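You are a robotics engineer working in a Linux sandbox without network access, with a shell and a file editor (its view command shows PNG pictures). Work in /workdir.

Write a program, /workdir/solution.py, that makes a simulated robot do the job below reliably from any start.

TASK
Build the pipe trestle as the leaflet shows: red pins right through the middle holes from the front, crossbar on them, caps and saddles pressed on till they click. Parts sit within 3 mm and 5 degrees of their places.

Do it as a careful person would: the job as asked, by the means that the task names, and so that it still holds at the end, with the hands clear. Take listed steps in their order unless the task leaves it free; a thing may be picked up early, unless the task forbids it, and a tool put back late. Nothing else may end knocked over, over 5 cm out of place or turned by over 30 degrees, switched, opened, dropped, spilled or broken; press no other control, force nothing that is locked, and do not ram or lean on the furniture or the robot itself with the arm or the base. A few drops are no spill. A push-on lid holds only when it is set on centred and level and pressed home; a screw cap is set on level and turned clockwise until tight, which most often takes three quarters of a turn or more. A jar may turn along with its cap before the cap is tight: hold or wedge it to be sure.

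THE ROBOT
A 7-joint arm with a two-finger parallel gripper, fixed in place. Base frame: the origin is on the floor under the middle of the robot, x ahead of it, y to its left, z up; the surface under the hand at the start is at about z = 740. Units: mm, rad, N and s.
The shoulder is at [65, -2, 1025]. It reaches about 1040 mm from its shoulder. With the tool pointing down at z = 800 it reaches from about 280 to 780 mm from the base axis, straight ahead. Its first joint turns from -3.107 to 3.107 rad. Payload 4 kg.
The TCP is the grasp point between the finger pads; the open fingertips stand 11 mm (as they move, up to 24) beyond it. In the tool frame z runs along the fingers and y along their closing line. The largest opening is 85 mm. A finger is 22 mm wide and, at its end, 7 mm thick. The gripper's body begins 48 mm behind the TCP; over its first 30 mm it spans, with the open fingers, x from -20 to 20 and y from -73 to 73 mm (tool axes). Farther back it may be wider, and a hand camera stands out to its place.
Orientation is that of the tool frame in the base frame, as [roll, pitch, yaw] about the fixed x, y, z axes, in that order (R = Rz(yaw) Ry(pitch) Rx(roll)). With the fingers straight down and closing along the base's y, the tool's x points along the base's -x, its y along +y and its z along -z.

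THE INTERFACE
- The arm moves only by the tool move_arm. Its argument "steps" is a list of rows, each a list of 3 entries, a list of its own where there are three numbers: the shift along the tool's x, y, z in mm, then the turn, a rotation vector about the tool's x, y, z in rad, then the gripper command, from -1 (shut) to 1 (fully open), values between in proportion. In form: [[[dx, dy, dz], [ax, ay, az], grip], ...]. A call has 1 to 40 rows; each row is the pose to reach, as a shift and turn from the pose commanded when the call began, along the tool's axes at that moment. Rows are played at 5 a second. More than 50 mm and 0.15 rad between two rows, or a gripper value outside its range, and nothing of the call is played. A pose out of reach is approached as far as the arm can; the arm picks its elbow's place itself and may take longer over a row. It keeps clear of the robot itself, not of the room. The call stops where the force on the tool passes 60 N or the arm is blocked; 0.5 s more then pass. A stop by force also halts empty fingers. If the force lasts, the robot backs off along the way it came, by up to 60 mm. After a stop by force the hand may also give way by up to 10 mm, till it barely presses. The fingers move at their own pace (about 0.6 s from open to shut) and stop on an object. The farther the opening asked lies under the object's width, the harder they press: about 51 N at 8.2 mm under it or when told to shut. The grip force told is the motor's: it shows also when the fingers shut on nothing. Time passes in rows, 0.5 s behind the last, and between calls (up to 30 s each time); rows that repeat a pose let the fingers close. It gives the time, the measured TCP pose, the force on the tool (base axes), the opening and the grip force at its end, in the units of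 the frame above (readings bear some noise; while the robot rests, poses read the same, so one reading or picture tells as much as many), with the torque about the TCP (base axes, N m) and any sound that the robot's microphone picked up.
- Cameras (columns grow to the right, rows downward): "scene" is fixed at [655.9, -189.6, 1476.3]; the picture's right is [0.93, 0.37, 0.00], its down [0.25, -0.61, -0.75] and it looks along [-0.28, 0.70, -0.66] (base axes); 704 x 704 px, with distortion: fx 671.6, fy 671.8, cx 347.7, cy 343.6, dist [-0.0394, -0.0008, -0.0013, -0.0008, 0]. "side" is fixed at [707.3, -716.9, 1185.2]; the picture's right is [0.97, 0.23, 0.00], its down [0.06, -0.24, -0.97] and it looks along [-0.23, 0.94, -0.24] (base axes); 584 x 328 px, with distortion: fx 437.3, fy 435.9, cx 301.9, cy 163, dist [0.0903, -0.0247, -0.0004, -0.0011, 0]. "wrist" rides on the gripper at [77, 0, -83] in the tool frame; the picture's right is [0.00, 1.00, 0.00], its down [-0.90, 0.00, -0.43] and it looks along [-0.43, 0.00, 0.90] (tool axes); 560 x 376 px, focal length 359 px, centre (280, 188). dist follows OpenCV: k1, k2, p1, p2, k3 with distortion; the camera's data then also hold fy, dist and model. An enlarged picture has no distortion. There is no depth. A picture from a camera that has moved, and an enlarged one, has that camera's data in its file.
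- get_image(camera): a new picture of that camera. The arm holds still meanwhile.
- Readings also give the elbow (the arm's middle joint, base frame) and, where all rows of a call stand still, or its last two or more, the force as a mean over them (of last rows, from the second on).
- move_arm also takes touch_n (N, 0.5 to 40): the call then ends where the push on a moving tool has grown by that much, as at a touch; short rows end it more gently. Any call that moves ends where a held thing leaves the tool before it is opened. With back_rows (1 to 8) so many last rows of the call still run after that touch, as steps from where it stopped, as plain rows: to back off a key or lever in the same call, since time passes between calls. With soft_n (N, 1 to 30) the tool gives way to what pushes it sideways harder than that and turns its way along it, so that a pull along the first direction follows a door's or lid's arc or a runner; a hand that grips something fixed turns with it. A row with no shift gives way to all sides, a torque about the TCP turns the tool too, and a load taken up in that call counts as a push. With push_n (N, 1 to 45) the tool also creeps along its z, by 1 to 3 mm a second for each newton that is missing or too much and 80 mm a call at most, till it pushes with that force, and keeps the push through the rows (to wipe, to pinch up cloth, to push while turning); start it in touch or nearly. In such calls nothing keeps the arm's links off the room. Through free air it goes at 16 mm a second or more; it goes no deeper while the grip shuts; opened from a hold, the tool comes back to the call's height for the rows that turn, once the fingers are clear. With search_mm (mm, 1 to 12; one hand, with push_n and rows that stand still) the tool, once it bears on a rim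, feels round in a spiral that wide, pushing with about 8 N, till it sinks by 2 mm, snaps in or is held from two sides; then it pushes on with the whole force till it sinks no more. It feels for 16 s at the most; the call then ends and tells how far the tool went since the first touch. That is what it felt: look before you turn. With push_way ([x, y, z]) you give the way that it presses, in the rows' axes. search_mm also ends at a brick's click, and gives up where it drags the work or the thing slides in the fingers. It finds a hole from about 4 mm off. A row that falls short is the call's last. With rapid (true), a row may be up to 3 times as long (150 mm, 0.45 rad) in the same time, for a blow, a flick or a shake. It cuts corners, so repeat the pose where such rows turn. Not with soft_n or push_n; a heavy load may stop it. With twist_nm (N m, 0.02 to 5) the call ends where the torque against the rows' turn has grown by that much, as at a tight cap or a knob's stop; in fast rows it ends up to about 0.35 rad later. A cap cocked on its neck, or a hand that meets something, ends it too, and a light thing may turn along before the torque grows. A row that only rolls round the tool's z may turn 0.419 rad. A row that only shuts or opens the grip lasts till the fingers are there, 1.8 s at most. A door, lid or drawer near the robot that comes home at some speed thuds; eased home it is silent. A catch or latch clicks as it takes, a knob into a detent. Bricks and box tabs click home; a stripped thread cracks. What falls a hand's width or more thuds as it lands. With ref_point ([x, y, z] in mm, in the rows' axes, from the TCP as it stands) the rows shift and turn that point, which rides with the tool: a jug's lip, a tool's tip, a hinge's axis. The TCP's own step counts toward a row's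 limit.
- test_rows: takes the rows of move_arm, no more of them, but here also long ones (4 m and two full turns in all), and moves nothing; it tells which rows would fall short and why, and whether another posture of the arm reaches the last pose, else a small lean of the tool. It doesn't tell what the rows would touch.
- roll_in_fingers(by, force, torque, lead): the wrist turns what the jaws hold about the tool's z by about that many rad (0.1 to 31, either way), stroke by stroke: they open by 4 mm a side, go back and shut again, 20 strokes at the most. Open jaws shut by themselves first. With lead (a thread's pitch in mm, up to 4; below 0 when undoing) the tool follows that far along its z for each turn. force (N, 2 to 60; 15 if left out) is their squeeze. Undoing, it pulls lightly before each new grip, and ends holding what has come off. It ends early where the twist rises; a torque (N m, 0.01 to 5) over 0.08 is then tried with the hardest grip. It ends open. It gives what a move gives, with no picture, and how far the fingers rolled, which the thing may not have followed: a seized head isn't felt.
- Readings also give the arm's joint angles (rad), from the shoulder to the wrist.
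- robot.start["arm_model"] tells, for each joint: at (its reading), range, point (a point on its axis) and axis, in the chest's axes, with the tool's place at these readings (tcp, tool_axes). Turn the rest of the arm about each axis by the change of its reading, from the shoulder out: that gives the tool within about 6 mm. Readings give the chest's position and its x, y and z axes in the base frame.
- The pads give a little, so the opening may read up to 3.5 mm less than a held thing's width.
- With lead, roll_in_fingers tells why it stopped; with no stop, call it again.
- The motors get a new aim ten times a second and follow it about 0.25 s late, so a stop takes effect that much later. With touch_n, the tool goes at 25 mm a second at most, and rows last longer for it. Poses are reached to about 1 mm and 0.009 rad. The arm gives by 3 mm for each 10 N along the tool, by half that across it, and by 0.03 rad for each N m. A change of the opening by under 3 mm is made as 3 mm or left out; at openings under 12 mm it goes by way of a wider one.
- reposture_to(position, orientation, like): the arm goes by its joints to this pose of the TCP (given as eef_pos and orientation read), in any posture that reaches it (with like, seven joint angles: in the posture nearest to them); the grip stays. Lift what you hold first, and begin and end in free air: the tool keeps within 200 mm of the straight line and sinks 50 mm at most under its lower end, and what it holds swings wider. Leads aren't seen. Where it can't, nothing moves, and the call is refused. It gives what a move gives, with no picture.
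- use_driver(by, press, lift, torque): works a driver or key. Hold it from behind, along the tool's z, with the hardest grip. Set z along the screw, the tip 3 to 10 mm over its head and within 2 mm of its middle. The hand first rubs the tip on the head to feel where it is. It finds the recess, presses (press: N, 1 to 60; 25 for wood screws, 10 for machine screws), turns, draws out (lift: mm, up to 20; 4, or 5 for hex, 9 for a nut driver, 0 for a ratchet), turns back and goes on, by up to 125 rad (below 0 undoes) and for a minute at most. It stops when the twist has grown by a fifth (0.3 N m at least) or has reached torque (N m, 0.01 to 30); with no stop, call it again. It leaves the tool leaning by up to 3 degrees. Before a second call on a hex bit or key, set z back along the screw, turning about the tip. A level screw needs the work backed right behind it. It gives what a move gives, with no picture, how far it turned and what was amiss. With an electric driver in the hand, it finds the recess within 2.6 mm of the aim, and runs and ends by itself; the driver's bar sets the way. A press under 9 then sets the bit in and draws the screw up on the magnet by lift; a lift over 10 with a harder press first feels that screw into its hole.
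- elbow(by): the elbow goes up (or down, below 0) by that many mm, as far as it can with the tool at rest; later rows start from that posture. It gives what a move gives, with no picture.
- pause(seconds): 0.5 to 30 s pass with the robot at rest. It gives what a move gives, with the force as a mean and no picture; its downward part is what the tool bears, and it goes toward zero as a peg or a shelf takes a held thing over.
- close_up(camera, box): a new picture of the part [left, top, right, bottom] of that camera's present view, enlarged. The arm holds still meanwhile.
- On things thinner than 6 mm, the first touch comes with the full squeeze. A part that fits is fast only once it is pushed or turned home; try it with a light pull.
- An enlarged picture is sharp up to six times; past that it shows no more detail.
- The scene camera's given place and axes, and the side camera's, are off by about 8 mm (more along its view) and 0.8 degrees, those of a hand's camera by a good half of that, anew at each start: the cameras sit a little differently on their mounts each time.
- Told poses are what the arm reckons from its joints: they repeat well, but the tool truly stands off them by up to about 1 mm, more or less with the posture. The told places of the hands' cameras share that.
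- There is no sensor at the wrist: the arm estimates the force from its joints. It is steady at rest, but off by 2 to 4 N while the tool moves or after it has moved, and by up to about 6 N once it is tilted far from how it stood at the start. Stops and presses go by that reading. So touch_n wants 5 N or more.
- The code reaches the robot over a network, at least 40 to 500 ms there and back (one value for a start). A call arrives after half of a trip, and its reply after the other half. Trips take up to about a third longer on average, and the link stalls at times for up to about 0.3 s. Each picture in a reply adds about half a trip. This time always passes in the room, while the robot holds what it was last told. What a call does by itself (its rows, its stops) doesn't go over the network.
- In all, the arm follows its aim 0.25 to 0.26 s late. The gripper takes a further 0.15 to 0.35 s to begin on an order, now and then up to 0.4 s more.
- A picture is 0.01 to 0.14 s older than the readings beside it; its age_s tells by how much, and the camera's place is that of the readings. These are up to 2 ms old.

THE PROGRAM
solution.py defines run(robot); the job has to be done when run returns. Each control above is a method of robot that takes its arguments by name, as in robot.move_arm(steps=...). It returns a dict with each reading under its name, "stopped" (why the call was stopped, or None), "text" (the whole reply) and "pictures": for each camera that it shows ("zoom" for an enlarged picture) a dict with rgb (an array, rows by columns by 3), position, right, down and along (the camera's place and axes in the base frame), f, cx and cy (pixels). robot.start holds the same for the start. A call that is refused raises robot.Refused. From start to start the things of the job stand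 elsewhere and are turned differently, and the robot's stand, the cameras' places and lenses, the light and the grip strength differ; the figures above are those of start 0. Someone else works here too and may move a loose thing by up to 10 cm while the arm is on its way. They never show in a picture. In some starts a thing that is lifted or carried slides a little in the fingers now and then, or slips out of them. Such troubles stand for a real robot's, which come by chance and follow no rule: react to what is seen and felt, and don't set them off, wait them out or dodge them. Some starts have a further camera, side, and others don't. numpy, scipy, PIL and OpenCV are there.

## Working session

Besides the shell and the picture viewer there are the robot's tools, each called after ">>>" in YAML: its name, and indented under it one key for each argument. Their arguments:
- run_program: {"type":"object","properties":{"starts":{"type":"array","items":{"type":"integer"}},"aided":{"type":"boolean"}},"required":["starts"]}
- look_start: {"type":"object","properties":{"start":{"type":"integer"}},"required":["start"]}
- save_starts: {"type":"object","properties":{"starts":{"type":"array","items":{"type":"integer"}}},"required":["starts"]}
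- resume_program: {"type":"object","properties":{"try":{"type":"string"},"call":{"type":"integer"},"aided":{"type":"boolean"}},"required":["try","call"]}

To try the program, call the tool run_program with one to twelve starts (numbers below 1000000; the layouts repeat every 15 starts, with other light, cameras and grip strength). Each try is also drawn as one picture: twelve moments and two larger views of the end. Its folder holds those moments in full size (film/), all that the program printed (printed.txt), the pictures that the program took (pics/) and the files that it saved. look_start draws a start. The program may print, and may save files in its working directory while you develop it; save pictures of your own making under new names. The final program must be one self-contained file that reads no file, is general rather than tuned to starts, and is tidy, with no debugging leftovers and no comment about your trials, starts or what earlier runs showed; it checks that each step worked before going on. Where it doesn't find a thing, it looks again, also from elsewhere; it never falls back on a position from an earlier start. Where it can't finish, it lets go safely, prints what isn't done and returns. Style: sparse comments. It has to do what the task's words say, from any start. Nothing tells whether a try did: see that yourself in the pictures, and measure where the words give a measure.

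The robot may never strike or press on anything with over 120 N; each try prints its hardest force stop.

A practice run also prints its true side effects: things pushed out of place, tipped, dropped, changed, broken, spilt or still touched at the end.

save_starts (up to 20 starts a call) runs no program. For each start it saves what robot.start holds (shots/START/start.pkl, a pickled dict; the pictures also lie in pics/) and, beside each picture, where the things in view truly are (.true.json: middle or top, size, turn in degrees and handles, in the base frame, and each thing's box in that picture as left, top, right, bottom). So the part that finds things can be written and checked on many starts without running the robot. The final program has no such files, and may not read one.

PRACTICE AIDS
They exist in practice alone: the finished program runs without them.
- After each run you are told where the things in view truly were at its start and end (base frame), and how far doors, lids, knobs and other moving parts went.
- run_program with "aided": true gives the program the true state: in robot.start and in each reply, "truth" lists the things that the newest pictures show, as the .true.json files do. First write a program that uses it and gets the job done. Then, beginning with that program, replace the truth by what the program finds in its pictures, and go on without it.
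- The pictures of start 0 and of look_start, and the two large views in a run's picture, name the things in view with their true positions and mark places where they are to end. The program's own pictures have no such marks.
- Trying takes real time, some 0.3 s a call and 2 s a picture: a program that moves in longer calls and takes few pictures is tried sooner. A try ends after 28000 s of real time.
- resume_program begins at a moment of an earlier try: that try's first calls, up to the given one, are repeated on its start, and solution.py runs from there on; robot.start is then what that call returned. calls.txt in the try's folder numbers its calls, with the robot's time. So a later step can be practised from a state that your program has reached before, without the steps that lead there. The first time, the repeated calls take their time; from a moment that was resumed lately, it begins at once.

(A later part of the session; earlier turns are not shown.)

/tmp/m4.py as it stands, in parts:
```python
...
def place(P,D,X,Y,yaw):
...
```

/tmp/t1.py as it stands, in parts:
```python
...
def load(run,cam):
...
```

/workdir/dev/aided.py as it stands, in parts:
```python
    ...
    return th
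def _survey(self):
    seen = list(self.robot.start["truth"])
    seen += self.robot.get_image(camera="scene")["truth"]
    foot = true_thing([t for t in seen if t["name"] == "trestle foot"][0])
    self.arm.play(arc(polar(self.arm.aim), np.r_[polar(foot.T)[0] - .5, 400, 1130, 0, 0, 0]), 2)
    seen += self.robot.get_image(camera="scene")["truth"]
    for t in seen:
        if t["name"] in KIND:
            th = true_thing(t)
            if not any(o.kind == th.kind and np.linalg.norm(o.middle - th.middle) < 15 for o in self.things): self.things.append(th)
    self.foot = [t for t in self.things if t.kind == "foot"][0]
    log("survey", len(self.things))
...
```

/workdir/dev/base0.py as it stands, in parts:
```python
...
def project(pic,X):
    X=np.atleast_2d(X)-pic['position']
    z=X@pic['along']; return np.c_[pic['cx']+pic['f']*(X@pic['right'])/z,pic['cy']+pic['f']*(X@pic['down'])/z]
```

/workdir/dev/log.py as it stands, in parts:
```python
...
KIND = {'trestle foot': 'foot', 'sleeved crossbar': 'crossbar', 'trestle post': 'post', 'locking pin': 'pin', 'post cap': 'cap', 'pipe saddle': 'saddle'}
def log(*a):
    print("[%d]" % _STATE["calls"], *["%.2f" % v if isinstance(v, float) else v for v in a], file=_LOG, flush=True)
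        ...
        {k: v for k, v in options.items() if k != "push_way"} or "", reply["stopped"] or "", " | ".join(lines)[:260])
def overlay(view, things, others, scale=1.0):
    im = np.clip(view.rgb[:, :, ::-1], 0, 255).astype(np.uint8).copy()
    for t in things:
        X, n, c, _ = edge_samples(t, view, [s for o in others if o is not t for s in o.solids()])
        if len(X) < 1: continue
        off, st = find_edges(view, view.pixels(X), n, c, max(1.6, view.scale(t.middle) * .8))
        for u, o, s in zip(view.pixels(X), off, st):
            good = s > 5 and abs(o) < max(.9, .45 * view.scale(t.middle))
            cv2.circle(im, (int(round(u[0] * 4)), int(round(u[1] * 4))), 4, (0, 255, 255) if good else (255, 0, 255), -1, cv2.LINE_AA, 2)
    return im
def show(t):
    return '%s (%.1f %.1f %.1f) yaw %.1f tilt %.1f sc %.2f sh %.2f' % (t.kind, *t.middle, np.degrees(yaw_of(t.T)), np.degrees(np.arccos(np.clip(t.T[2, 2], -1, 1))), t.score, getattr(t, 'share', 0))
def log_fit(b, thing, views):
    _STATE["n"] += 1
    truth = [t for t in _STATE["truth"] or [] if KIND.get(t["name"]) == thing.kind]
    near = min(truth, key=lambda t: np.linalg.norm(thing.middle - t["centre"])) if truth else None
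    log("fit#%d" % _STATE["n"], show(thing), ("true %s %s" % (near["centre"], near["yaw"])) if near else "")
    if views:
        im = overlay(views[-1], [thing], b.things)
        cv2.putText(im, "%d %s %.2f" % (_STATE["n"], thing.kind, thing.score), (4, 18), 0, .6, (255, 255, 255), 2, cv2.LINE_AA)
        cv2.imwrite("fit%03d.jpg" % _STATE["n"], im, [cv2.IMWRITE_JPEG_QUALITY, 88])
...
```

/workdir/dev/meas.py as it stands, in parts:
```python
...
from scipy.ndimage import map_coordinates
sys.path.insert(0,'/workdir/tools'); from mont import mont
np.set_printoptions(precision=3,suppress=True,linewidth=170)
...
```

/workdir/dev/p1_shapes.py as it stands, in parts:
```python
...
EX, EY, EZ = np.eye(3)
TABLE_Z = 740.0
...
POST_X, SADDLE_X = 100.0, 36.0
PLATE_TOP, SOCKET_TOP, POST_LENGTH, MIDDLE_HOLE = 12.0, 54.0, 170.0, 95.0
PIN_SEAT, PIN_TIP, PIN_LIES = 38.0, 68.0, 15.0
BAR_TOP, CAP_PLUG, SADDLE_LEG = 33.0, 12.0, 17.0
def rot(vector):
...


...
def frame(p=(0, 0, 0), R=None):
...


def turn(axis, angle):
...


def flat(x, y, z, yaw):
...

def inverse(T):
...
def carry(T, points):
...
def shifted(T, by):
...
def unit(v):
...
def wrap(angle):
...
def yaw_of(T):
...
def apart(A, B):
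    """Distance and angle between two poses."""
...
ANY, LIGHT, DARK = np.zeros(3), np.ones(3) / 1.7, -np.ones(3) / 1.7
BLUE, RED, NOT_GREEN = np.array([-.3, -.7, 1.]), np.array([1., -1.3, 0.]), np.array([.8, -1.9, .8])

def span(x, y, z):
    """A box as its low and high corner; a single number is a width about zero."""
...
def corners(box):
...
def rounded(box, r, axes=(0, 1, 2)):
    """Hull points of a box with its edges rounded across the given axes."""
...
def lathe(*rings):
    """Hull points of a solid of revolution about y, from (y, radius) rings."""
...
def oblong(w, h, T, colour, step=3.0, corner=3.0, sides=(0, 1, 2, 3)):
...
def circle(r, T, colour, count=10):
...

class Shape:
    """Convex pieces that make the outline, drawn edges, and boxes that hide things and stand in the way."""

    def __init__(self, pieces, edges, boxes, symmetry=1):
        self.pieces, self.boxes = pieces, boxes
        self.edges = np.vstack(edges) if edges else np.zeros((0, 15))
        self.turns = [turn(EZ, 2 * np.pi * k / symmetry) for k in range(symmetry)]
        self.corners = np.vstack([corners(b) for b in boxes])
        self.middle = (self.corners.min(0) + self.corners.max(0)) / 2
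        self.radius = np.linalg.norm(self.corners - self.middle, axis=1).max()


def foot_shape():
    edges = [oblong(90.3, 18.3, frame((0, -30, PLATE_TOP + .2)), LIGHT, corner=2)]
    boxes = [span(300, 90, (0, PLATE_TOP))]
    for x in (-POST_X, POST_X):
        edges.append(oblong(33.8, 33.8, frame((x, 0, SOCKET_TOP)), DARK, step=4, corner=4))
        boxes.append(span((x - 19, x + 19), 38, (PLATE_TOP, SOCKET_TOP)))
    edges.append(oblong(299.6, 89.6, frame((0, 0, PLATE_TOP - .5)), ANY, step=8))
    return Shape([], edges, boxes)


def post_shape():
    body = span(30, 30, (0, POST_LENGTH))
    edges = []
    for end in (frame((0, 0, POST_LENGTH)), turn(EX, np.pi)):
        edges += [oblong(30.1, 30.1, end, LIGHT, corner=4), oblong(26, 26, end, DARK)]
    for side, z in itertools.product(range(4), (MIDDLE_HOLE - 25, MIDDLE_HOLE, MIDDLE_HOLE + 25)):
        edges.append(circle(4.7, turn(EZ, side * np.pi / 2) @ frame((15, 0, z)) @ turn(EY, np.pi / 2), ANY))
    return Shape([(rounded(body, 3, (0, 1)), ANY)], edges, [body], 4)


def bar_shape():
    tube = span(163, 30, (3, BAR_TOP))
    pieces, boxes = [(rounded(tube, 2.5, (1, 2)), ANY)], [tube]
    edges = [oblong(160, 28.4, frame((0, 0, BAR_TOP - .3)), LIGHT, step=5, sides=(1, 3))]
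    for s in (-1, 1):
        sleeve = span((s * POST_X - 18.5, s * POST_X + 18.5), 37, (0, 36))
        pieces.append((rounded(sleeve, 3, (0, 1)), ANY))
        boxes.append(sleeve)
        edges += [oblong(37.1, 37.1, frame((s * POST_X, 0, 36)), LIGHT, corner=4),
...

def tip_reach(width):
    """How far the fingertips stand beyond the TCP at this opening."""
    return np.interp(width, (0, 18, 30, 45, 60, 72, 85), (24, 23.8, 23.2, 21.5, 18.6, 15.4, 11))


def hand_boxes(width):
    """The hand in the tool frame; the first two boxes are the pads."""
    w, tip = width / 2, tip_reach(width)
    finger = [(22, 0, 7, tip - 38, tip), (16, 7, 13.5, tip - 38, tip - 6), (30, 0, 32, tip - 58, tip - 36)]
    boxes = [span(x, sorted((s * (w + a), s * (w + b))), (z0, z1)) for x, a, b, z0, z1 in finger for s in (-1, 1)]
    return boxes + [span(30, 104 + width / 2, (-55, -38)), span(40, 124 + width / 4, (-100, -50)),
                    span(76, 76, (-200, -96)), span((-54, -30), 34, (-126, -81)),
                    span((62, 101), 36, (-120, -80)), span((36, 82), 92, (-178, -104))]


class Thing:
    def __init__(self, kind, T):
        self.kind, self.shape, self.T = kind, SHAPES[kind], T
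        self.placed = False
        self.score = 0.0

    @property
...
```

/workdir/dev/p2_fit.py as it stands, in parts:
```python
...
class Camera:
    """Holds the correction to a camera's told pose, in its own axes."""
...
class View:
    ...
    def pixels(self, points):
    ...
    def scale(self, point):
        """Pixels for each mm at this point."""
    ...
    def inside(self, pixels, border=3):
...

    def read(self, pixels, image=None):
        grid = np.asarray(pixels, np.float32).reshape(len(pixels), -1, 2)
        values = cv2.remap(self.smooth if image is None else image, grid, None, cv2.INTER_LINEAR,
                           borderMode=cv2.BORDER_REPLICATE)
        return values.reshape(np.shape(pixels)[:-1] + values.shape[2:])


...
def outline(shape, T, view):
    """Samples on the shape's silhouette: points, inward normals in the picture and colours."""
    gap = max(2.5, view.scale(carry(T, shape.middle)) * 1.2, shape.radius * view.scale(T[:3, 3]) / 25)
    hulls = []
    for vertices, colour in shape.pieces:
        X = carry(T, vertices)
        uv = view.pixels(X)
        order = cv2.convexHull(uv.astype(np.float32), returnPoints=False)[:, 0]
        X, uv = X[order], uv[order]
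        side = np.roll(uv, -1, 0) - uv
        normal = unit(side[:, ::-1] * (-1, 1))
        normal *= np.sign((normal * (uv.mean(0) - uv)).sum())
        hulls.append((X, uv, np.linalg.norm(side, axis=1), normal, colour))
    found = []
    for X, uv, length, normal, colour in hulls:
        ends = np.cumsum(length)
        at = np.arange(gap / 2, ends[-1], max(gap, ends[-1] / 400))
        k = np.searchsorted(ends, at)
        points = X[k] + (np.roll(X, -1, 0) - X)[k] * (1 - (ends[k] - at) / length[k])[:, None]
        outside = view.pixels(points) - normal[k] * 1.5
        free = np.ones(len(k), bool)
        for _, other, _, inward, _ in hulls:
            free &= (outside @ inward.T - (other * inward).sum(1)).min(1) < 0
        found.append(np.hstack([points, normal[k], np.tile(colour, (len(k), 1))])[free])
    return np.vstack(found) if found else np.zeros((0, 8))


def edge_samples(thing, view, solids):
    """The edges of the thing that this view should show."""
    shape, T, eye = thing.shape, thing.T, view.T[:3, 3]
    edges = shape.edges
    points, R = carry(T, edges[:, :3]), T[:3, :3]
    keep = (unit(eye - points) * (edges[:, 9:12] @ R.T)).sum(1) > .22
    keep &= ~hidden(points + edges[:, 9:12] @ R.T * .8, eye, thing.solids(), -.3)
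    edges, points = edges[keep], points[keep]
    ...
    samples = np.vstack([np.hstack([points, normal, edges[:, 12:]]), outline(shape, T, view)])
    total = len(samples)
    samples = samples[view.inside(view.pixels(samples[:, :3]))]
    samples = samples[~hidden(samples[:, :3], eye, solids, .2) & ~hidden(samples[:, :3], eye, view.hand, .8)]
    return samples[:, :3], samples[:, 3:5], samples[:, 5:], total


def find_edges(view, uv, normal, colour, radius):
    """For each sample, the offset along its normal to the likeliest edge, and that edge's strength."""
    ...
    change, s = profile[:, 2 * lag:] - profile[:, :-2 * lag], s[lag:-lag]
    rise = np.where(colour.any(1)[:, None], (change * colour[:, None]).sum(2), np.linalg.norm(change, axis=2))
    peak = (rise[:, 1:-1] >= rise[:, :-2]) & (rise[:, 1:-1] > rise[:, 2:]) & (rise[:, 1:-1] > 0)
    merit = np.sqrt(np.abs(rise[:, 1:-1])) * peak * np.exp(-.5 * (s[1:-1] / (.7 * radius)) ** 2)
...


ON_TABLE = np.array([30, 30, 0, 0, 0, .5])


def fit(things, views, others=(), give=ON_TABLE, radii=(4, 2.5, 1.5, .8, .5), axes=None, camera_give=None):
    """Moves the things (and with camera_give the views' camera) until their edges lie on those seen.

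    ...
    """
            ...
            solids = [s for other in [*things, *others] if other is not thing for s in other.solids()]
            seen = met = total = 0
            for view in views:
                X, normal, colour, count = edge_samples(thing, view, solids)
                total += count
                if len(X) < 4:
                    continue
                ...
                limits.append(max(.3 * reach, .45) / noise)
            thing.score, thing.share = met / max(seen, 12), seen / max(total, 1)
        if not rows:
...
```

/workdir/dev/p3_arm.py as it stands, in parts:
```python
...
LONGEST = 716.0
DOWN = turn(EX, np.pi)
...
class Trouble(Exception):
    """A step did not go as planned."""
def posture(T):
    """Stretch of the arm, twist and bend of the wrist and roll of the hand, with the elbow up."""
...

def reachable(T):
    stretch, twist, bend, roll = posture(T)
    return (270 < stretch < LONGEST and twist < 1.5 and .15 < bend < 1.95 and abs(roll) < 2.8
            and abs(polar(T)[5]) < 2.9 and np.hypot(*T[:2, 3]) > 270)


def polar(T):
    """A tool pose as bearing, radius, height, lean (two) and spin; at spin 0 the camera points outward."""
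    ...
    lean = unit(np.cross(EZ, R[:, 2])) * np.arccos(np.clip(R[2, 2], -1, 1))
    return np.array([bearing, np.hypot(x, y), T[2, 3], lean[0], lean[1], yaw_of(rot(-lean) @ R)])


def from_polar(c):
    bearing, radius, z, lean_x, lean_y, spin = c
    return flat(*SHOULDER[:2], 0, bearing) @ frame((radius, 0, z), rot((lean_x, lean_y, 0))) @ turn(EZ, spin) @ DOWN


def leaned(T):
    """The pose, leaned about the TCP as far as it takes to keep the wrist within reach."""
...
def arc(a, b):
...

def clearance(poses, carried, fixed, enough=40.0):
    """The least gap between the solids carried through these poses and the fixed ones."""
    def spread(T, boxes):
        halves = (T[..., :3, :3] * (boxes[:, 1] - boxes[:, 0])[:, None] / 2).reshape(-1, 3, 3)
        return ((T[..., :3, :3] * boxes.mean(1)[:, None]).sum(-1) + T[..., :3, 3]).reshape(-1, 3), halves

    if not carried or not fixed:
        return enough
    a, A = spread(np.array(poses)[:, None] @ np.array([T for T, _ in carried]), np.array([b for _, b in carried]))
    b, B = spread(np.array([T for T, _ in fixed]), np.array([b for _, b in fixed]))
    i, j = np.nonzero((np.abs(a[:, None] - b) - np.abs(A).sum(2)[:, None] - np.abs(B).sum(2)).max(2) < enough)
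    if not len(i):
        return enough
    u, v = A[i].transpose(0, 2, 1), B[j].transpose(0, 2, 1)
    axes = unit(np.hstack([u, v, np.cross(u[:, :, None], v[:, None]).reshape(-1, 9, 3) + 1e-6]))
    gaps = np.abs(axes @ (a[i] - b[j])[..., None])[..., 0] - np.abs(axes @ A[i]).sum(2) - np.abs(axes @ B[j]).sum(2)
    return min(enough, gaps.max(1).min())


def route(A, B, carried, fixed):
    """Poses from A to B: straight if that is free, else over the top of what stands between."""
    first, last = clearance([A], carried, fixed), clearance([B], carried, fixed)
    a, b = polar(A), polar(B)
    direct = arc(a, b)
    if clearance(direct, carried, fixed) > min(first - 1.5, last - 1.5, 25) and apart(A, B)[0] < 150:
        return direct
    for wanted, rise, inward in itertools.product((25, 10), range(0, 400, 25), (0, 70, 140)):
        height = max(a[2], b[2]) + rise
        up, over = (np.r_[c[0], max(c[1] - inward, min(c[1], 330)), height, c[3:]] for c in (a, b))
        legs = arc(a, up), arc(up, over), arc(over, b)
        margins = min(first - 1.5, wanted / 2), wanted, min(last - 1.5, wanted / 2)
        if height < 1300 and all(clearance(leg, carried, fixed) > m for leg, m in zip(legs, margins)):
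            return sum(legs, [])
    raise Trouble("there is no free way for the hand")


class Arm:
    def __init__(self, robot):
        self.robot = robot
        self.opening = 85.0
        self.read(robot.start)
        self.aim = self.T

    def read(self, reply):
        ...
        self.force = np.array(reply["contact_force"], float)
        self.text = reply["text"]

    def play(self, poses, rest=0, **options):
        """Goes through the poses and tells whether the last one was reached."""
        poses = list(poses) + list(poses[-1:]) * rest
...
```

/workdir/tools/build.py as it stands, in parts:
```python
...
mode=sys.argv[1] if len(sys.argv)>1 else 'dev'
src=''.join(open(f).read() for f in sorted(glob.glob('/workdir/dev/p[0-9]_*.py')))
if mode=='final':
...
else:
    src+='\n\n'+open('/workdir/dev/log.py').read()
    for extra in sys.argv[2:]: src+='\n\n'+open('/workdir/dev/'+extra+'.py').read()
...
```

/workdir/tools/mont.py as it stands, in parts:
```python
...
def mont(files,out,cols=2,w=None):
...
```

View /tmp/a.png

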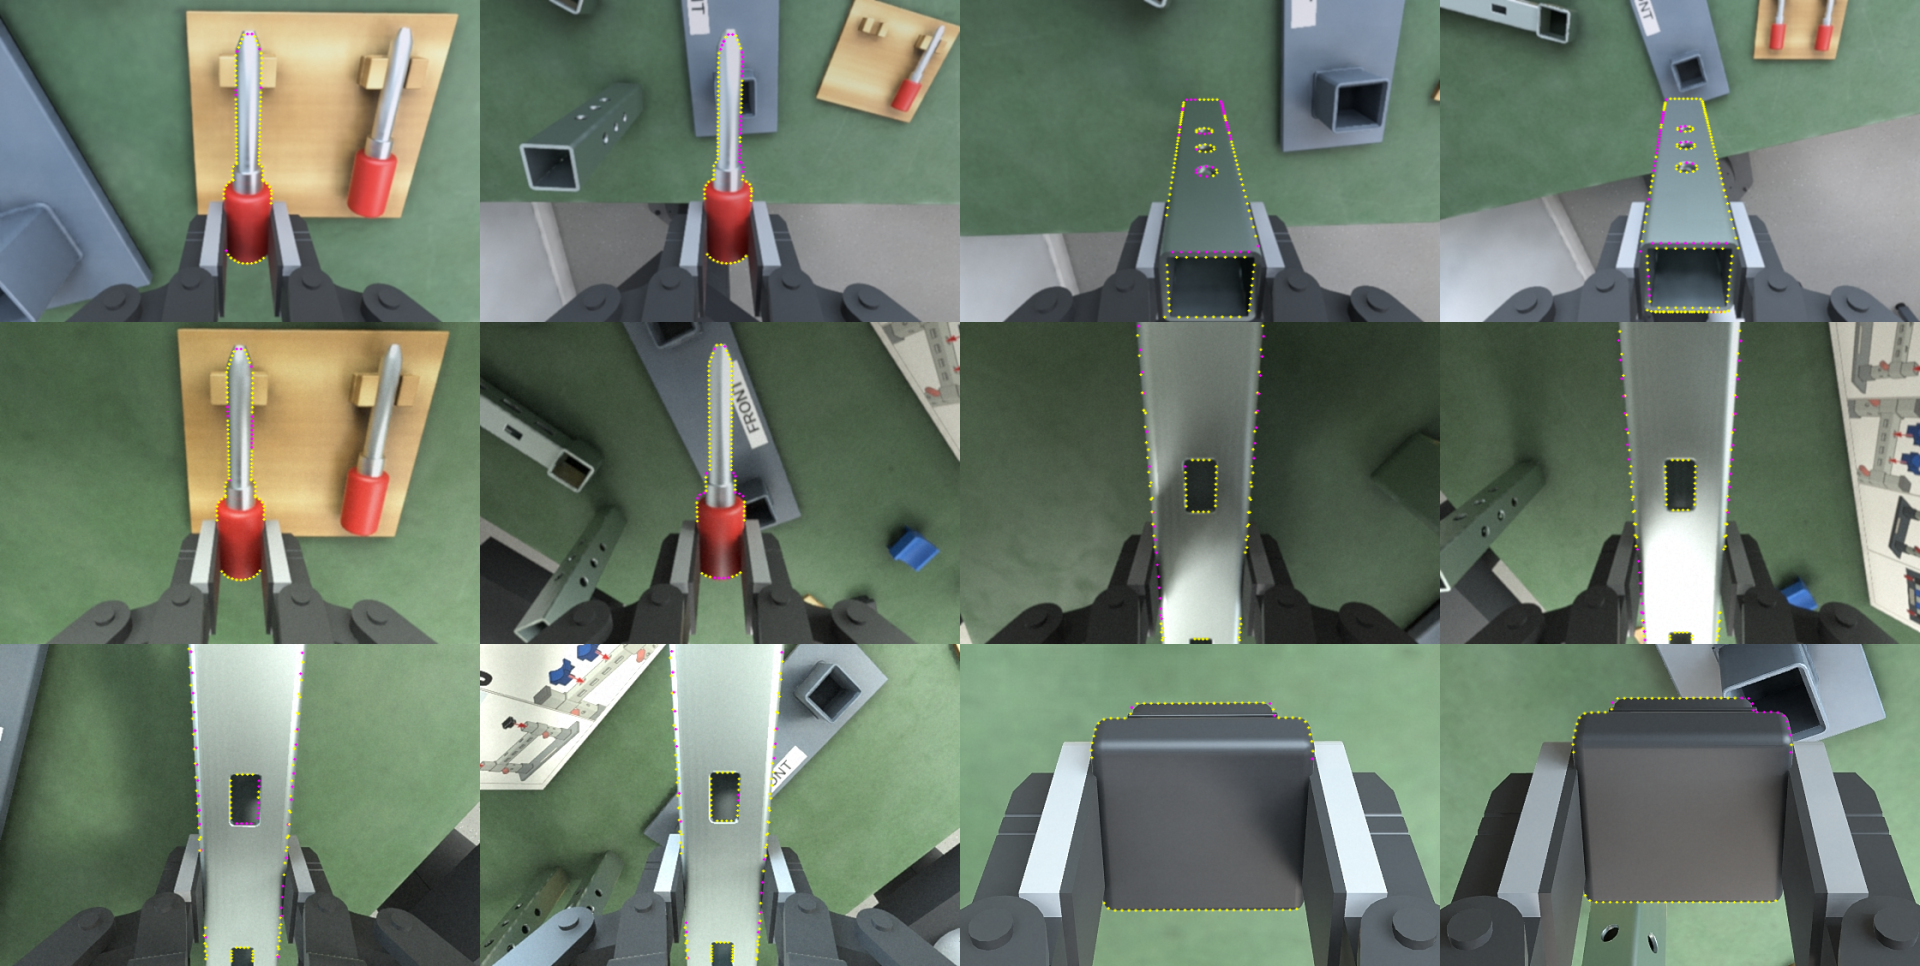

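```bash
cd /workdir
python3 - <<'E'
import re
p='/workdir/dev/p1_shapes.py'; s=open(p).read()
s=s.replace("BLUE, RED, NOT_GREEN = np.array([-.3, -.7, 1.]), np.array([1., -1.3, 0.]), np.array([.8, -1.9, .8])",
 "BLUE, RED, BLACK = np.array([-.3, -.7, 1.]), np.array([1., -1.3, 0.]), np.array([.3, -1.6, .3])")
s=s.replace("NOT_GREEN","BLACK")
a=s.index("class Shape:"); b=s.index("def tip_reach")
s=s[:a]+'''class Shape:
    """Convex pieces that make the outline, drawn edges, and boxes that hide things and stand in the way.

    rests are the ways it can lie, as turns in degrees about x and y; the first is how it is laid out.
    """

    def __init__(self, pieces, edges, boxes, symmetry=1, rests=((0, 0),)):
        self.pieces, self.boxes, self.symmetry = pieces, boxes, symmetry
        self.edges = np.vstack(edges) if edges else np.zeros((0, 15))
        self.turns = [turn(EZ, 2 * np.pi * k / symmetry) for k in range(symmetry)]
        self.rests = [rot(np.radians((*rest, 0))) for rest in rests]
        self.corners = np.vstack([corners(b) for b in boxes])
        self.hull = np.vstack([points for points, _ in pieces]) if pieces else self.corners
        self.middle = (self.corners.min(0) + self.corners.max(0)) / 2
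        self.radius = np.linalg.norm(self.corners - self.middle, axis=1).max()

    def resting(self, R, xy=(0, 0), floor=0.0):
        """The pose, turned by R, with the middle over xy and the lowest point this far over the table."""
        return frame((*(xy - (R @ self.middle)[:2]), TABLE_Z + floor - (self.hull @ R[2]).min()), R)


def foot_shape():
    edges = [oblong(90.3, 18.3, frame((0, -30, PLATE_TOP + .2)), LIGHT, corner=2)]
    boxes = [span(300, 90, (0, PLATE_TOP))]
    for x in (-POST_X, POST_X):
        edges.append(oblong(33.8, 33.8, frame((x, 0, SOCKET_TOP)), DARK, step=4, corner=4))
        boxes.append(span((x - 19, x + 19), 38, (PLATE_TOP, SOCKET_TOP)))
    edges.append(oblong(299.6, 89.6, frame((0, 0, PLATE_TOP - .5)), ANY, step=8))
    return Shape([], edges, boxes)


def post_shape():
    body = span(30, 30, (0, POST_LENGTH))
    edges = []
    for end in (frame((0, 0, POST_LENGTH)), turn(EX, np.pi)):
        edges += [oblong(30.1, 30.1, end, ANY, corner=4), oblong(26, 26, end, DARK, step=2)]
    for side, z in itertools.product(range(4), (MIDDLE_HOLE - 25, MIDDLE_HOLE, MIDDLE_HOLE + 25)):
        edges.append(circle(4.7, turn(EZ, side * np.pi / 2) @ frame((15, 0, z)) @ turn(EY, np.pi / 2), ANY, 14))
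    return Shape([(rounded(body, 3, (0, 1)), ANY)], edges, [body], 4, ((0, 0), (90, 0), (180, 0)))


def bar_shape():
    tube = span(163, 30, (3, BAR_TOP))
    pieces, boxes = [(rounded(tube, 2.5, (1, 2)), ANY)], [tube]
    edges = [oblong(160, 28.4, frame((0, 0, BAR_TOP - .3)), LIGHT, step=5, sides=(1, 3))]
    for s in (-1, 1):
        sleeve = span((s * POST_X - 18.5, s * POST_X + 18.5), 37, (0, 36))
        pieces.append((rounded(sleeve, 3, (0, 1)), ANY))
        boxes.append(sleeve)
        for end in (frame((s * POST_X, 0, 36)), frame((s * POST_X, 0, 0)) @ turn(EX, np.pi)):
            edges += [oblong(37.1, 37.1, end, ANY, corner=4), oblong(32.4, 32.4, end, DARK)]
        edges.append(oblong(16.6, 8.6, frame((s * SADDLE_X, 0, BAR_TOP)), DARK, step=2, corner=2))
    return Shape(pieces, edges, boxes, 2, ((0, 0), (90, 0), (180, 0)))


def pin_shape():
    """The shaft mirrors its surroundings, so only its tip counts toward the outline."""
    pieces = [(lathe((-15, 7.3), (-14.5, 8.5), (-13.2, 9), (13.2, 9), (14.5, 8.5), (15, 7.3)), RED),
              (lathe((15, 5.5), (23, 5.5)), None), (lathe((23, 4), (57, 4)), None),
              (lathe((56, 3.9), (62, 3.9), (PIN_TIP, 1.5)), ANY)]
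    collar = circle(5.5, frame((0, 15, 0)) @ turn(EX, -np.pi / 2), -RED, 24)
    boxes = [span(18, 30, 18), span(7.5, (15, PIN_TIP), 7.5)]
    return Shape(pieces, [collar], boxes, 1, ((0, 0), (-6, 0)))


def cap_shape():
    head, plug = span(34, 34, (CAP_PLUG, 21)), span(25, 25, (0, CAP_PLUG))
    pieces = [(rounded(head, 2), BLACK), (rounded(plug, 1), BLACK)]
    return Shape(pieces, [], [head, plug], 4, ((0, 0), (72, 0), (90, 0), (180, 0)))


def saddle_shape():
    profile = [(0, 21.5), (5, 22.2), (10, 24.6), (13, 27.2), (15.7, 31), (20, 31)]
    pieces = []
    for s in (-1, 1):
        for (x0, z0), (x1, z1) in zip(profile, profile[1:]):
            section = [(x0, SADDLE_LEG), (x1, SADDLE_LEG), (x1, z1), (x0, z0)]
            pieces.append((np.array([(s * x, y, z) for x, z in section for y in (-18.4, 18.4)]), BLUE))
        section = [(18.4, SADDLE_LEG), (15.4, SADDLE_LEG), (15.4, 4), (17.4, 0), (18.4, 0)]
        pieces.append((np.array([(x, s * y, z) for y, z in section for x in (-14, 14)], float), BLUE))
    boxes = [span(40, 37, (SADDLE_LEG, 31)), span(28, 37, (0, SADDLE_LEG))]
    return Shape(pieces, [], boxes, 2, ((0, 0), (90, 0), (0, 90), (0, 70), (180, 0)))


def leaflet_shape():
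    lean = turn(EX, np.radians(63))
    edges = [oblong(420, 297, lean @ frame((0, 148.5, 0)), ANY, step=25, sides=(0, 1, 2)),
             oblong(420, 297, lean @ frame((0, 148.5, 0)), LIGHT, step=8, sides=(3,))]
    return Shape([], edges, [span(424, (30 * k, 200), (0, 59 * k + 30)) for k in range(5)])


SHAPES = dict(foot=foot_shape(), post=post_shape(), crossbar=bar_shape(), pin=pin_shape(),
              cap=cap_shape(), saddle=saddle_shape(), leaflet=leaflet_shape())


'''+s[b:]
s=s.replace("span(76, 76, (-200, -96))","span(80, 80, (-350, -96))")
s=s.replace('''        self.placed = False
        self.score = 0.0
''','''        self.placed = False
        self.score = self.evidence = 0.0
''')
open(p,'w').write(s)

p='/workdir/dev/p2_fit.py'; s=open(p).read()
s=s.replace('''    for X, uv, length, normal, colour in hulls:
        ends''','''    for X, uv, length, normal, colour in (hull for hull in hulls if hull[4] is not None):
        ends''')
s=s.replace('''    total = len(samples)
''','').replace("samples[:, 5:], total","samples[:, 5:]")
s=s.replace('''def find_edges(''','''def rise_of(change, colour):
    return np.where(colour.any(1)[:, None], (change * colour[:, None]).sum(2), np.linalg.norm(change, axis=2))


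def find_edges(''')
s=s.replace('''    rise = np.where(colour.any(1)[:, None], (change * colour[:, None]).sum(2), np.linalg.norm(change, axis=2))
    peak''','''    rise = rise_of(change, colour)
    peak''')
s=s.replace("seen = met = total = 0","seen = met = 0").replace("X, normal, colour, count = edge_samples(thing, view, solids)\n                total += count\n","X, normal, colour = edge_samples(thing, view, solids)\n")
s=s.replace("thing.score, thing.share = met / max(seen, 12), seen / max(total, 1)","thing.score, thing.evidence = met / max(seen, 16), met - .45 * seen")
s=s.replace('''ON_TABLE = np.array([30, 30, 0, 0, 0, .5])
''','''def align(thing, views, others, poses, reach):
    """Puts the thing at the likeliest of the poses, shifted sideways by up to reach."""
    steps = np.arange(-reach, reach + .1)
    shifts = np.array([(x, y, 0) for x in steps for y in steps])
    solids = [s for other in others for s in other.solids()]
    tried = []
    for thing.T in poses:
        merit = -.1 * np.linalg.norm(shifts, axis=1)
        for view in views:
            X, normal, colour = edge_samples(thing, view, solids)
            if len(X):
                uv = view.pixels(X[:, None] + shifts)
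                across = normal[:, None] * max(1.0, .7 * view.scale(thing.middle))
                rise = rise_of(view.read(uv + across) - view.read(uv - across), colour)
                merit += (np.clip(rise, 0, None) / (np.abs(rise) + 15) - .25).sum(0)
        tried.append((merit.max(), shifted(thing.T, shifts[merit.argmax()])))
    thing.T = max(tried, key=lambda t: t[0])[1]


ON_TABLE, ANY_WAY = np.array([30, 30, 0, 0, 0, .5]), np.array([10, 10, 10, .3, .3, .3])
''')
s=s.replace("radii=(4, 2.5, 1.5, .8, .5)","radii=(1.5, 1, .7, .5, .5)")
s=s.replace('''    def read(self, pixels, image=None):
        grid = np.asarray(pixels, np.float32).reshape(len(pixels), -1, 2)
        values = cv2.remap(self.smooth if image is None else image, grid, None, cv2.INTER_LINEAR,
                           borderMode=cv2.BORDER_REPLICATE)
        return values.reshape(np.shape(pixels)[:-1] + values.shape[2:])
''','''    def read(self, pixels):
        grid = np.asarray(pixels, np.float32).reshape(len(pixels), -1, 2)
        values = cv2.remap(self.smooth, grid, None, cv2.INTER_LINEAR, borderMode=cv2.BORDER_REPLICATE)
        return values.reshape(*np.shape(pixels)[:-1], 3)

    def free_of(self, solids):
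        """A mask of the pixels that show neither the hand nor one of the solids."""
        mask = np.zeros(self.rgb.shape[:2], np.uint8)
        mask[3:-3, 3:-3] = 1
        for T, box in [*self.hand, *solids]:
            Y = carry(inverse(self.T) @ T, corners(box + [[-1.5], [1.5]]))
            if Y[:, 2].min() > 1:
                uv = np.clip(self.centre + self.f * Y[:, :2] / Y[:, 2:], -2e4, 2e4)
                cv2.fillConvexPoly(mask, cv2.convexHull(uv.round().astype(np.int32)), 0)
        return mask
''')
open(p,'w').write(s)
E
cat > dev/p4_find.py <<'E'


# ---------------------------------------------------------------- finding things

FROM_ABOVE = View(dict(rgb=np.zeros((600, 600, 3)), f=1000.0, cx=300, cy=300),
                  frame((0, 0, TABLE_Z + 1400)) @ DOWN, Camera(), [])


class Layers:
    """The edges of several views, laid on level planes over a patch of the table and averaged."""

    def __init__(self, views, known, low, high, cell, border):
        self.cell, self.pad = cell, int(border / cell) + 2
        self.low = np.asarray(low, float)
        self.size = tuple(int(n) for n in (np.asarray(high) - self.low) / cell + 1)
        middle = np.r_[(self.low + high) / 2, TABLE_Z]
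        self.views = [(view, cv2.GaussianBlur(view.rgb, (0, 0), max(.6, .55 * cell * view.scale(middle))),
                       view.free_of(known)) for view in views]
        self.fields = {}

    def field(self, z, colour):
        z = round(z / 4) * 4
        if (z, *colour) not in self.fields:
            size = tuple(n + 2 * self.pad for n in self.size)
            plane = np.array([[self.cell, 0, 0], [0, self.cell, 0], [0, 0, z], [0, 0, 1.0]])
            plane[:2, 2] = self.low - self.pad * self.cell
            total = np.zeros((3, *size[::-1]), np.float32)
            for view, rgb, free in self.views:
                K = np.array([[view.f, 0, view.centre[0], 0], [0, view.f, view.centre[1], 0], [0, 0, 1, 0]])
                H = K @ inverse(view.T) @ plane
                valid = cv2.warpPerspective(free, H, size, flags=cv2.WARP_INVERSE_MAP | cv2.INTER_NEAREST)
                x, y, w, h = cv2.boundingRect(valid)
                if w * h < 9:
                    continue
                image = rgb @ np.float32(colour) if any(colour) else rgb
                image = cv2.warpPerspective(image, H @ [[1, 0, x], [0, 1, y], [0, 0, 1]], (w, h),
                                            flags=cv2.WARP_INVERSE_MAP | cv2.INTER_LINEAR,
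                                            borderMode=cv2.BORDER_REPLICATE)
                gx, gy = (cv2.Sobel(image, -1, *d, scale=1 / 8) for d in ((1, 0), (0, 1)))
                if any(colour):
                    a, b, weight = gx, gy, cv2.magnitude(gx, gy) + 4
                else:
                    xx, yy, xy = (cv2.transform(p, np.ones((1, 3))) for p in (gx * gx, gy * gy, gx * gy))
                    a, b, weight = xx - yy, 2 * xy, xx + yy + 30
                total[:, y:y + h, x:x + w] += np.stack([a / weight, b / weight, np.ones_like(a)]) * valid[y:y + h, x:x + w]
            self.fields[(z, *colour)] = total[:2] / (total[2] + .4)
        return self.fields[(z, *colour)]

    def match(self, points, angles, colours):
        """How well edges at these places, with normals at these angles, are met at each shift."""
        w, h = self.size
        total = np.zeros((h, w), np.float32)
        for (x, y, z), angle, colour in zip(points, angles, colours):
            i, j = round(y / self.cell) + self.pad, round(x / self.cell) + self.pad
            a, b = self.field(z, colour)[:, i:i + h, j:j + w]
            angle = angle if any(colour) else 2 * angle
            cv2.scaleAdd(a, np.cos(angle), total, total)
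            cv2.scaleAdd(b, np.sin(angle), total, total)
        return total / len(points)

    def peaks(self, kind, T, count):
        """The best places for the thing, lying as in T and turned any way, as pairs of merit and pose."""
        thing = Thing(kind, T)
        X, normal, colours = edge_samples(thing, FROM_ABOVE, [])
        pick = np.unique(np.linspace(0, len(X) - 1, 70).astype(int))
        X, angles, colours = X[pick], np.arctan2(-normal[pick, 1], normal[pick, 0]), [tuple(c) for c in colours[pick]]
        circuit = 2 * np.pi / (thing.shape.symmetry if abs(T[2, 2]) > .999 else 1)
        turns = max(4, int(circuit * np.linalg.norm(X[:, :2], axis=1).max() / (2.2 * self.cell)))
        best, best_yaw = np.full((2, *self.size[::-1]), -1, np.float32)
        for yaw in np.arange(turns) * circuit / turns:
            merit = self.match(carry(turn(EZ, yaw), X), angles + yaw, colours)
            best_yaw[merit > best] = yaw
            np.maximum(best, merit, out=best)
        found = []
        for _ in range(count):
            i, j = np.unravel_index(best.argmax(), best.shape)
            found.append((best[i, j], flat(*self.low + self.cell * np.array([j, i]), 0, best_yaw[i, j]) @ T))
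            cv2.circle(best, (int(j), int(i)), int(16 / self.cell), -1, -1)
        return found


def as_laid_out(kind):
    return [SHAPES[kind].resting(np.eye(3), floor=PIN_REST if kind == "pin" else 0)]


def as_fallen(kind):
    shape = SHAPES[kind]
    return [shape.resting(R, floor=floor) for R in shape.rests for floor in (0, PLATE_TOP)]


def as_leaning(kind):
    shape, poses = SHAPES[kind], []
    for R, axis, floor in itertools.product(shape.rests, (0, 1), (0, PLATE_TOP)):
        extent = np.ptp(shape.hull @ R.T, axis=0)
        step = min(16 / extent[1 - axis], .45)
        if extent[2] < 100:
            for angle in np.arange(step, .7, step):
                poses += [shape.resting(rot(np.eye(3)[axis] * a) @ R, floor=floor) for a in (angle, -angle)]
    return poses


def views_of(point, views, most=5):
    showing = [view for view in views if view.inside(view.pixels(point))]
    return sorted(showing, key=lambda view: -view.scale(point))[:most]


def reversed_poses(thing):
    """Poses that fill nearly the same room as the thing's own."""
    middle = thing.shape.middle
    turns = dict(post=[turn(EX, np.pi)], foot=[turn(EZ, np.pi)],
                 crossbar=[turn(EX, k * np.pi / 2) for k in (1, 2, 3)]).get(thing.kind, [])
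    return [thing.T @ frame(middle) @ R @ frame(-middle) for R in turns]


def best_of(kind, poses, views, known, give, radii=(4, 2.5, 1.5, 1, .7, .5)):
    """The things that these poses lead to, the best first and none in another's place."""
    things = []
    for T in poses:
        thing = Thing(kind, T)
        near = views_of(thing.middle, views)
        fit([thing], near, known, give, radii)
        options = [thing] + [Thing(kind, T) for T in (reversed_poses(thing) if thing.score > .4 else [])]
        for other in options[1:]:
            fit([other], near, known, give, radii[2:])
        things.append(max(options, key=lambda t: t.evidence))
    kept = []
    for thing in sorted(things, key=lambda t: -t.evidence):
        taken = [s for other in [*known, *kept] if other.kind != "leaflet" for s in other.solids()]
        if thing.score > .45 and clearance([np.eye(4)], thing.solids(), taken)[0] > -4:
            kept.append(thing)
    return kept


def search(kind, views, known, low, high, poses, give, cell=2.0, tries=6):
    """Looks for things of a kind between two corners of the table, lying as in one of the poses."""
    masks = [s for other in known for s in other.solids()[other.kind == "foot":]]
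    layers = Layers(views, masks, low, high, cell, 1.2 * SHAPES[kind].radius + 10)
    peaks = [peak for T in poses for peak in layers.peaks(kind, T, max(2, tries // len(poses)))]
    peaks.sort(key=lambda peak: -peak[0])
    log_search(kind, views, known, low, high, poses, give, cell, tries, peaks)  #dbg
    return best_of(kind, [T for _, T in peaks[:tries]], views, known, give)


def table_mask(view, colour):
    """Which pixels have the table's hue."""
    def tint(rgb):
        return rgb / (rgb.sum(-1, keepdims=True) + 20) - 1 / 3

    own = tint(colour) - tint(colour).mean()
    seen = tint(cv2.GaussianBlur(view.rgb, (0, 0), 1.5))
    seen -= seen.mean(-1, keepdims=True)
    return np.linalg.norm(seen - own, axis=-1) < .6 * np.linalg.norm(own)


def table_colour(view, foot):
    angles = np.linspace(0, 2 * np.pi, 60)
    ring = carry(foot.T, np.c_[190 * np.cos(angles), 100 * np.sin(angles), 0 * angles])
    return np.median(view.read(view.pixels(ring)[None])[0], axis=0)


def walls(outline_points):
    """Upright slabs along those edges of the table, as far as it was seen, that face away from the robot."""
    hull = cv2.approxPolyDP(cv2.convexHull(np.float32(outline_points)), 15, True)[:, 0]
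    slabs = []
    for a, b in zip(hull, np.roll(hull, -1, 0)):
        out = unit((b - a)[::-1] * (1, -1))
        out *= np.sign(out @ (a - hull.mean(0)))
        if out @ a > 300:
            slabs.append((flat(*(a + b) / 2, 0, np.arctan2(out[1], out[0])),
                          span((0, 300), np.linalg.norm(b - a) + 100, (0, 2000))))
    return slabs
E
python3 - <<'E'
p='/workdir/dev/p1_shapes.py'; s=open(p).read()
s=s.replace("PIN_SEAT, PIN_TIP, PIN_LIES = 38.0, 68.0, 15.0","PIN_SEAT, PIN_TIP, PIN_REST = 38.0, 68.0, 6.0")
open(p,'w').write(s)
p='/workdir/dev/p3_arm.py'; s=open(p).read()
a=s.index("def reachable"); b=s.index("def polar")
s=s[:a]+'''def reachable(T):
    stretch, twist, bend, roll = posture(T)
    return 270 < stretch < LONGEST and twist < 1.5 and .15 < bend < 1.95 and abs(roll) < 2.97 and np.hypot(*T[:2, 3]) > 270


'''+s[b:]
s=s.replace('''    return np.array([bearing, np.hypot(x, y), T[2, 3], lean[0], lean[1], yaw_of(rot(-lean) @ R)])
''','''    return np.array([bearing, np.hypot(x, y), T[2, 3], lean[0], lean[1], yaw_of(rot(-lean) @ R)])


def wound(T, roll):
    """The polar form with the spin on the same turn as the hand's last joint."""
    c = polar(T)
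    c[5] = roll + wrap(c[5] - roll)
    return c
''')
a=s.index("def clearance"); b=s.index("class Arm")
s=s[:a]+'''def clearance(poses, carried, fixed, enough=40.0):
    """For each pose, the least gap between the solids carried there and the fixed ones."""
    def spread(T, boxes):
        halves = (T[..., :3, :3] * (boxes[:, 1] - boxes[:, 0])[:, None] / 2).reshape(-1, 3, 3)
        return ((T[..., :3, :3] * boxes.mean(1)[:, None]).sum(-1) + T[..., :3, 3]).reshape(-1, 3), halves

    least = np.full(len(poses), float(enough))
    if not (len(poses) and carried and fixed):
        return least
    a, A = spread(np.array(poses)[:, None] @ np.array([T for T, _ in carried]), np.array([b for _, b in carried]))
    b, B = spread(np.array([T for T, _ in fixed]), np.array([b for _, b in fixed]))
    i, j = np.nonzero((np.abs(a[:, None] - b) - np.abs(A).sum(2)[:, None] - np.abs(B).sum(2)).max(2) < enough)
    u, v = A[i].transpose(0, 2, 1), B[j].transpose(0, 2, 1)
    axes = unit(np.hstack([u, v, np.cross(u[:, :, None], v[:, None]).reshape(-1, 9, 3) + 1e-6]))
    gaps = np.abs(axes @ (a[i] - b[j])[..., None])[..., 0] - np.abs(axes @ A[i]).sum(2) - np.abs(axes @ B[j]).sum(2)
    np.minimum.at(least, i // len(carried), gaps.max(1))
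    return least


def backed(T, distance):
    return T @ frame((0, 0, -distance))


def route(A, roll, B, carried, fixed, doubtful):
    """Poses from A to B: straight if that is short and free, else over the top of what stands between."""
    def free(poses, margin, extra=()):
        return clearance(poses, carried, [*fixed, *extra], margin + 1).min() > margin

    first, last = clearance([A, B], carried, fixed) - 1.5
    a, b = wound(A, roll), wound(B, posture(B)[3])
    if apart(A, B)[0] < 150 and free(arc(a, b), min(first, last, 25)):
        return arc(a, b)
    for wanted, back in ((25, 0), (10, 0), (10, 70), (3, 35)):
        start, end = wound(backed(A, back), a[5]), wound(backed(B, back), b[5])
        for rise, inward in itertools.product(range(0, 400, 25), (0, 70, 140)):
            height = max(start[2], end[2]) + rise
            up, over = (np.r_[c[0], max(c[1] - inward, min(c[1], 330)), height, c[3:]] for c in (start, end))
            if height > 1280 or not free(arc(up, over), wanted, doubtful):
                continue
            leave, arrive = arc(a, start) + arc(start, up), arc(over, end) + arc(end, b)
            if free(leave, min(first, wanted / 2)) and free(arrive, min(last, wanted / 2)):
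                return leave + arc(up, over) + arrive
    raise Trouble("there is no free way for the hand")


'''+s[b:]
s=s.replace('''        self.opening = 85.0
''','''        self.opening, self.snaps = 85.0, 0
''').replace('''        self.text = reply["text"]
''','''        self.text = reply["text"]
        self.snaps += any(line.startswith("heard") and ("snap" in line or "click" in line)
                          for line in self.text.splitlines())
''')
open(p,'w').write(s)
E
cat > dev/dbg.py <<'E'
import sys,pickle,glob,time,os
sys.path.insert(0,'/workdir/tools'); from mont import mont
for f in sorted(glob.glob('/workdir/dev/p[0-9]_*.py')): exec(compile(''.join(l if '#dbg' not in l else '\n' for l in open(f)),f,'exec'))
np.set_printoptions(precision=2,suppress=True,linewidth=170)
_s=open('/workdir/dev/log.py').read()
exec(_s[_s.index('KIND ='):_s.index('def log(')]); exec(_s[_s.index('def overlay'):_s.index('def log_fit')])
_s=open('/workdir/dev/aided.py').read(); exec(_s[:_s.index('def _survey')])
def scene_view(pic,cam=None):
    return View(pic,frame(pic['position'],np.c_[pic['right'],pic['down'],pic['along']]),cam or Camera(),[])
E
sed -i 's/X, n, c, _ = edge_samples/X, n, c = edge_samples/; s/sc %.2f sh %.2f/sc %.2f ev %.0f/; s/getattr(t, .share., 0))/t.evidence)/' dev/log.py
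cat > /tmp/t3.py <<'E'
exec(open('/workdir/dev/dbg.py').read())
import json
ims=[]
for s in range(15):
    d=pickle.load(open(f'shots/{s}/start.pkl','rb')); v=scene_view(d['pictures']['scene']); t0=time.time()
    F=search('foot',[v],[],(0,-600),(850,800),as_laid_out('foot'),np.array([30,30,15,0,0,.5]),3.0,4)
    j=json.load(open(f'shots/{s}/pics/000_scene.true.json')); j=j if isinstance(j,list) else j['things']
    tr=[t for t in j if t['name']=='trestle foot'][0]
    t1=time.time()
    L=search('leaflet',[v],F[:1],(200,-500),(1000,950),as_laid_out('leaflet'),np.array([30,30,0,0,0,.5]),4.0,3)
    print(s,show(F[0]) if F else None,len(F),tr['centre'][:2],tr['yaw'],'|',show(L[0]) if L else None,round(t1-t0,1),round(time.time()-t1,1))
    im=overlay(v,F[:1]+L[:1],[]); m=table_mask(v,table_colour(v,F[0])); im[m]=im[m]*.6; ims.append(im)
mont(ims,'/tmp/a.png',5,400)
E
python3 /tmp/t3.py
```

```text
0 foot (518.9 412.0 760.8) yaw -130.9 tilt 0.0 sc 0.88 ev 94 2 [503.0, 413.0] -131.0 | None 0.7 0.1
1 foot (368.6 504.5 771.5) yaw 137.4 tilt 0.0 sc 0.89 ev 89 1 [368.0, 491.0] 138.0 | None 0.8 0.2
2 foot (504.0 471.6 756.6) yaw 133.3 tilt 0.0 sc 0.83 ev 85 1 [509.0, 475.0] 133.0 | None 0.7 0.1
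3 foot (554.9 90.0 764.3) yaw -114.4 tilt 0.0 sc 0.84 ev 88 1 [552.0, 112.0] -114.0 | None 0.7 0.1
4 foot (468.8 322.1 754.2) yaw 136.4 tilt 0.0 sc 0.91 ev 108 3 [451.0, 326.0] 136.0 | None 0.7 0.1
5 foot (529.4 377.6 760.7) yaw -108.5 tilt 0.0 sc 0.88 ev 97 1 [516.0, 384.0] -109.0 | None 0.7 0.1
6 foot (388.4 521.3 769.6) yaw 131.0 tilt 0.0 sc 0.87 ev 86 2 [391.0, 511.0] 131.0 | None 0.6 0.1
7 foot (533.2 82.5 763.9) yaw 66.8 tilt 0.0 sc 0.82 ev 85 1 [548.0, 97.0] 67.0 | None 0.7 0.1
8 foot (436.1 310.2 771.7) yaw 5.6 tilt 0.0 sc 0.90 ev 105 1 [443.0, 298.0] 6.0 | None 0.7 0.1
9 foot (386.7 295.4 774.1) yaw 13.7 tilt 0.0 sc 0.86 ev 96 1 [393.0, 294.0] 14.0 | None 0.7 0.1
10 foot (500.2 -32.5 764.3) yaw -90.2 tilt 0.0 sc 0.90 ev 98 2 [512.0, -19.0] -90.0 | None 0.7 0.1
11 foot (489.7 276.1 780.5) yaw 48.9 tilt 0.0 sc 0.93 ev 112 1 [487.0, 280.0] 49.0 | None 0.7 0.1
12 foot (463.8 351.8 767.2) yaw 46.3 tilt 0.0 sc 0.90 ev 101 1 [471.0, 344.0] 46.0 | None 0.7 0.1
13 foot (362.2 315.9 785.3) yaw 130.7 tilt 0.0 sc 0.92 ev 107 1 [364.0, 304.0] 131.0 | leaflet (622.6 556.5 873.0) yaw -41.5 tilt 0.0 sc 0.94 ev 30 0.7 0.1
14 foot (481.2 -14.1 780.5) yaw 83.2 tilt 0.0 sc 0.84 ev 84 1 [482.0, -4.0] 84.0 | None 0.6 0.1
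```

```bash
cd /workdir && cat > /tmp/t4.py <<'E'
exec(open('/workdir/dev/dbg.py').read())
ims=[]
for s,(x,y,a) in {4:(623,521,-47),9:(555,614,-43),14:(793,-28,-107),3:(814,35,-81)}.items():
    d=pickle.load(open(f'shots/{s}/start.pkl','rb')); v=scene_view(d['pictures']['scene'])
    F=search('foot',[v],[],(0,-600),(850,800),as_laid_out('foot'),np.array([30,30,15,0,0,.5]),3.0,4)
    L=Thing('leaflet',flat(x,y,740,np.radians(a))@frame((0,-96.5,0)))
    print(s,show(L)); im0=overlay(v,[L],[])
    fit([L],[v],[],np.array([30,30,10,0,0,.2]),radii=(25,15,10,6,4,2,1)); print(show(L))
    X=edge_samples(L,v,[])[0]
    for u in v.pixels(X): cv2.circle(im0,(int(u[0]),int(u[1])),3,(0,0,255),-1)
    m=table_mask(v,table_colour(v,F[0])); im0[m]=im0[m]*.6
    ims.append(im0)
mont(ims,'/tmp/a.png',4,480)
E
python3 /tmp/t4.py
```

```text
4 leaflet (625.6 523.4 873.0) yaw -47.0 tilt 0.0 sc 0.00 ev 0
leaflet (638.3 517.1 872.7) yaw -47.0 tilt 0.0 sc 0.90 ev 28
9 leaflet (557.4 616.6 873.0) yaw -43.0 tilt 0.0 sc 0.00 ev 0
leaflet (556.2 618.7 876.8) yaw -43.3 tilt 0.0 sc 0.84 ev 24
14 leaflet (796.3 -29.0 873.0) yaw -107.0 tilt 0.0 sc 0.00 ev 0
leaflet (806.3 -43.4 880.0) yaw -107.4 tilt 0.0 sc 0.75 ev 19
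3 leaflet (817.5 35.5 873.0) yaw -81.0 tilt 0.0 sc 0.00 ev 0
leaflet (819.4 27.0 872.9) yaw -81.0 tilt 0.0 sc 0.88 ev 26
```

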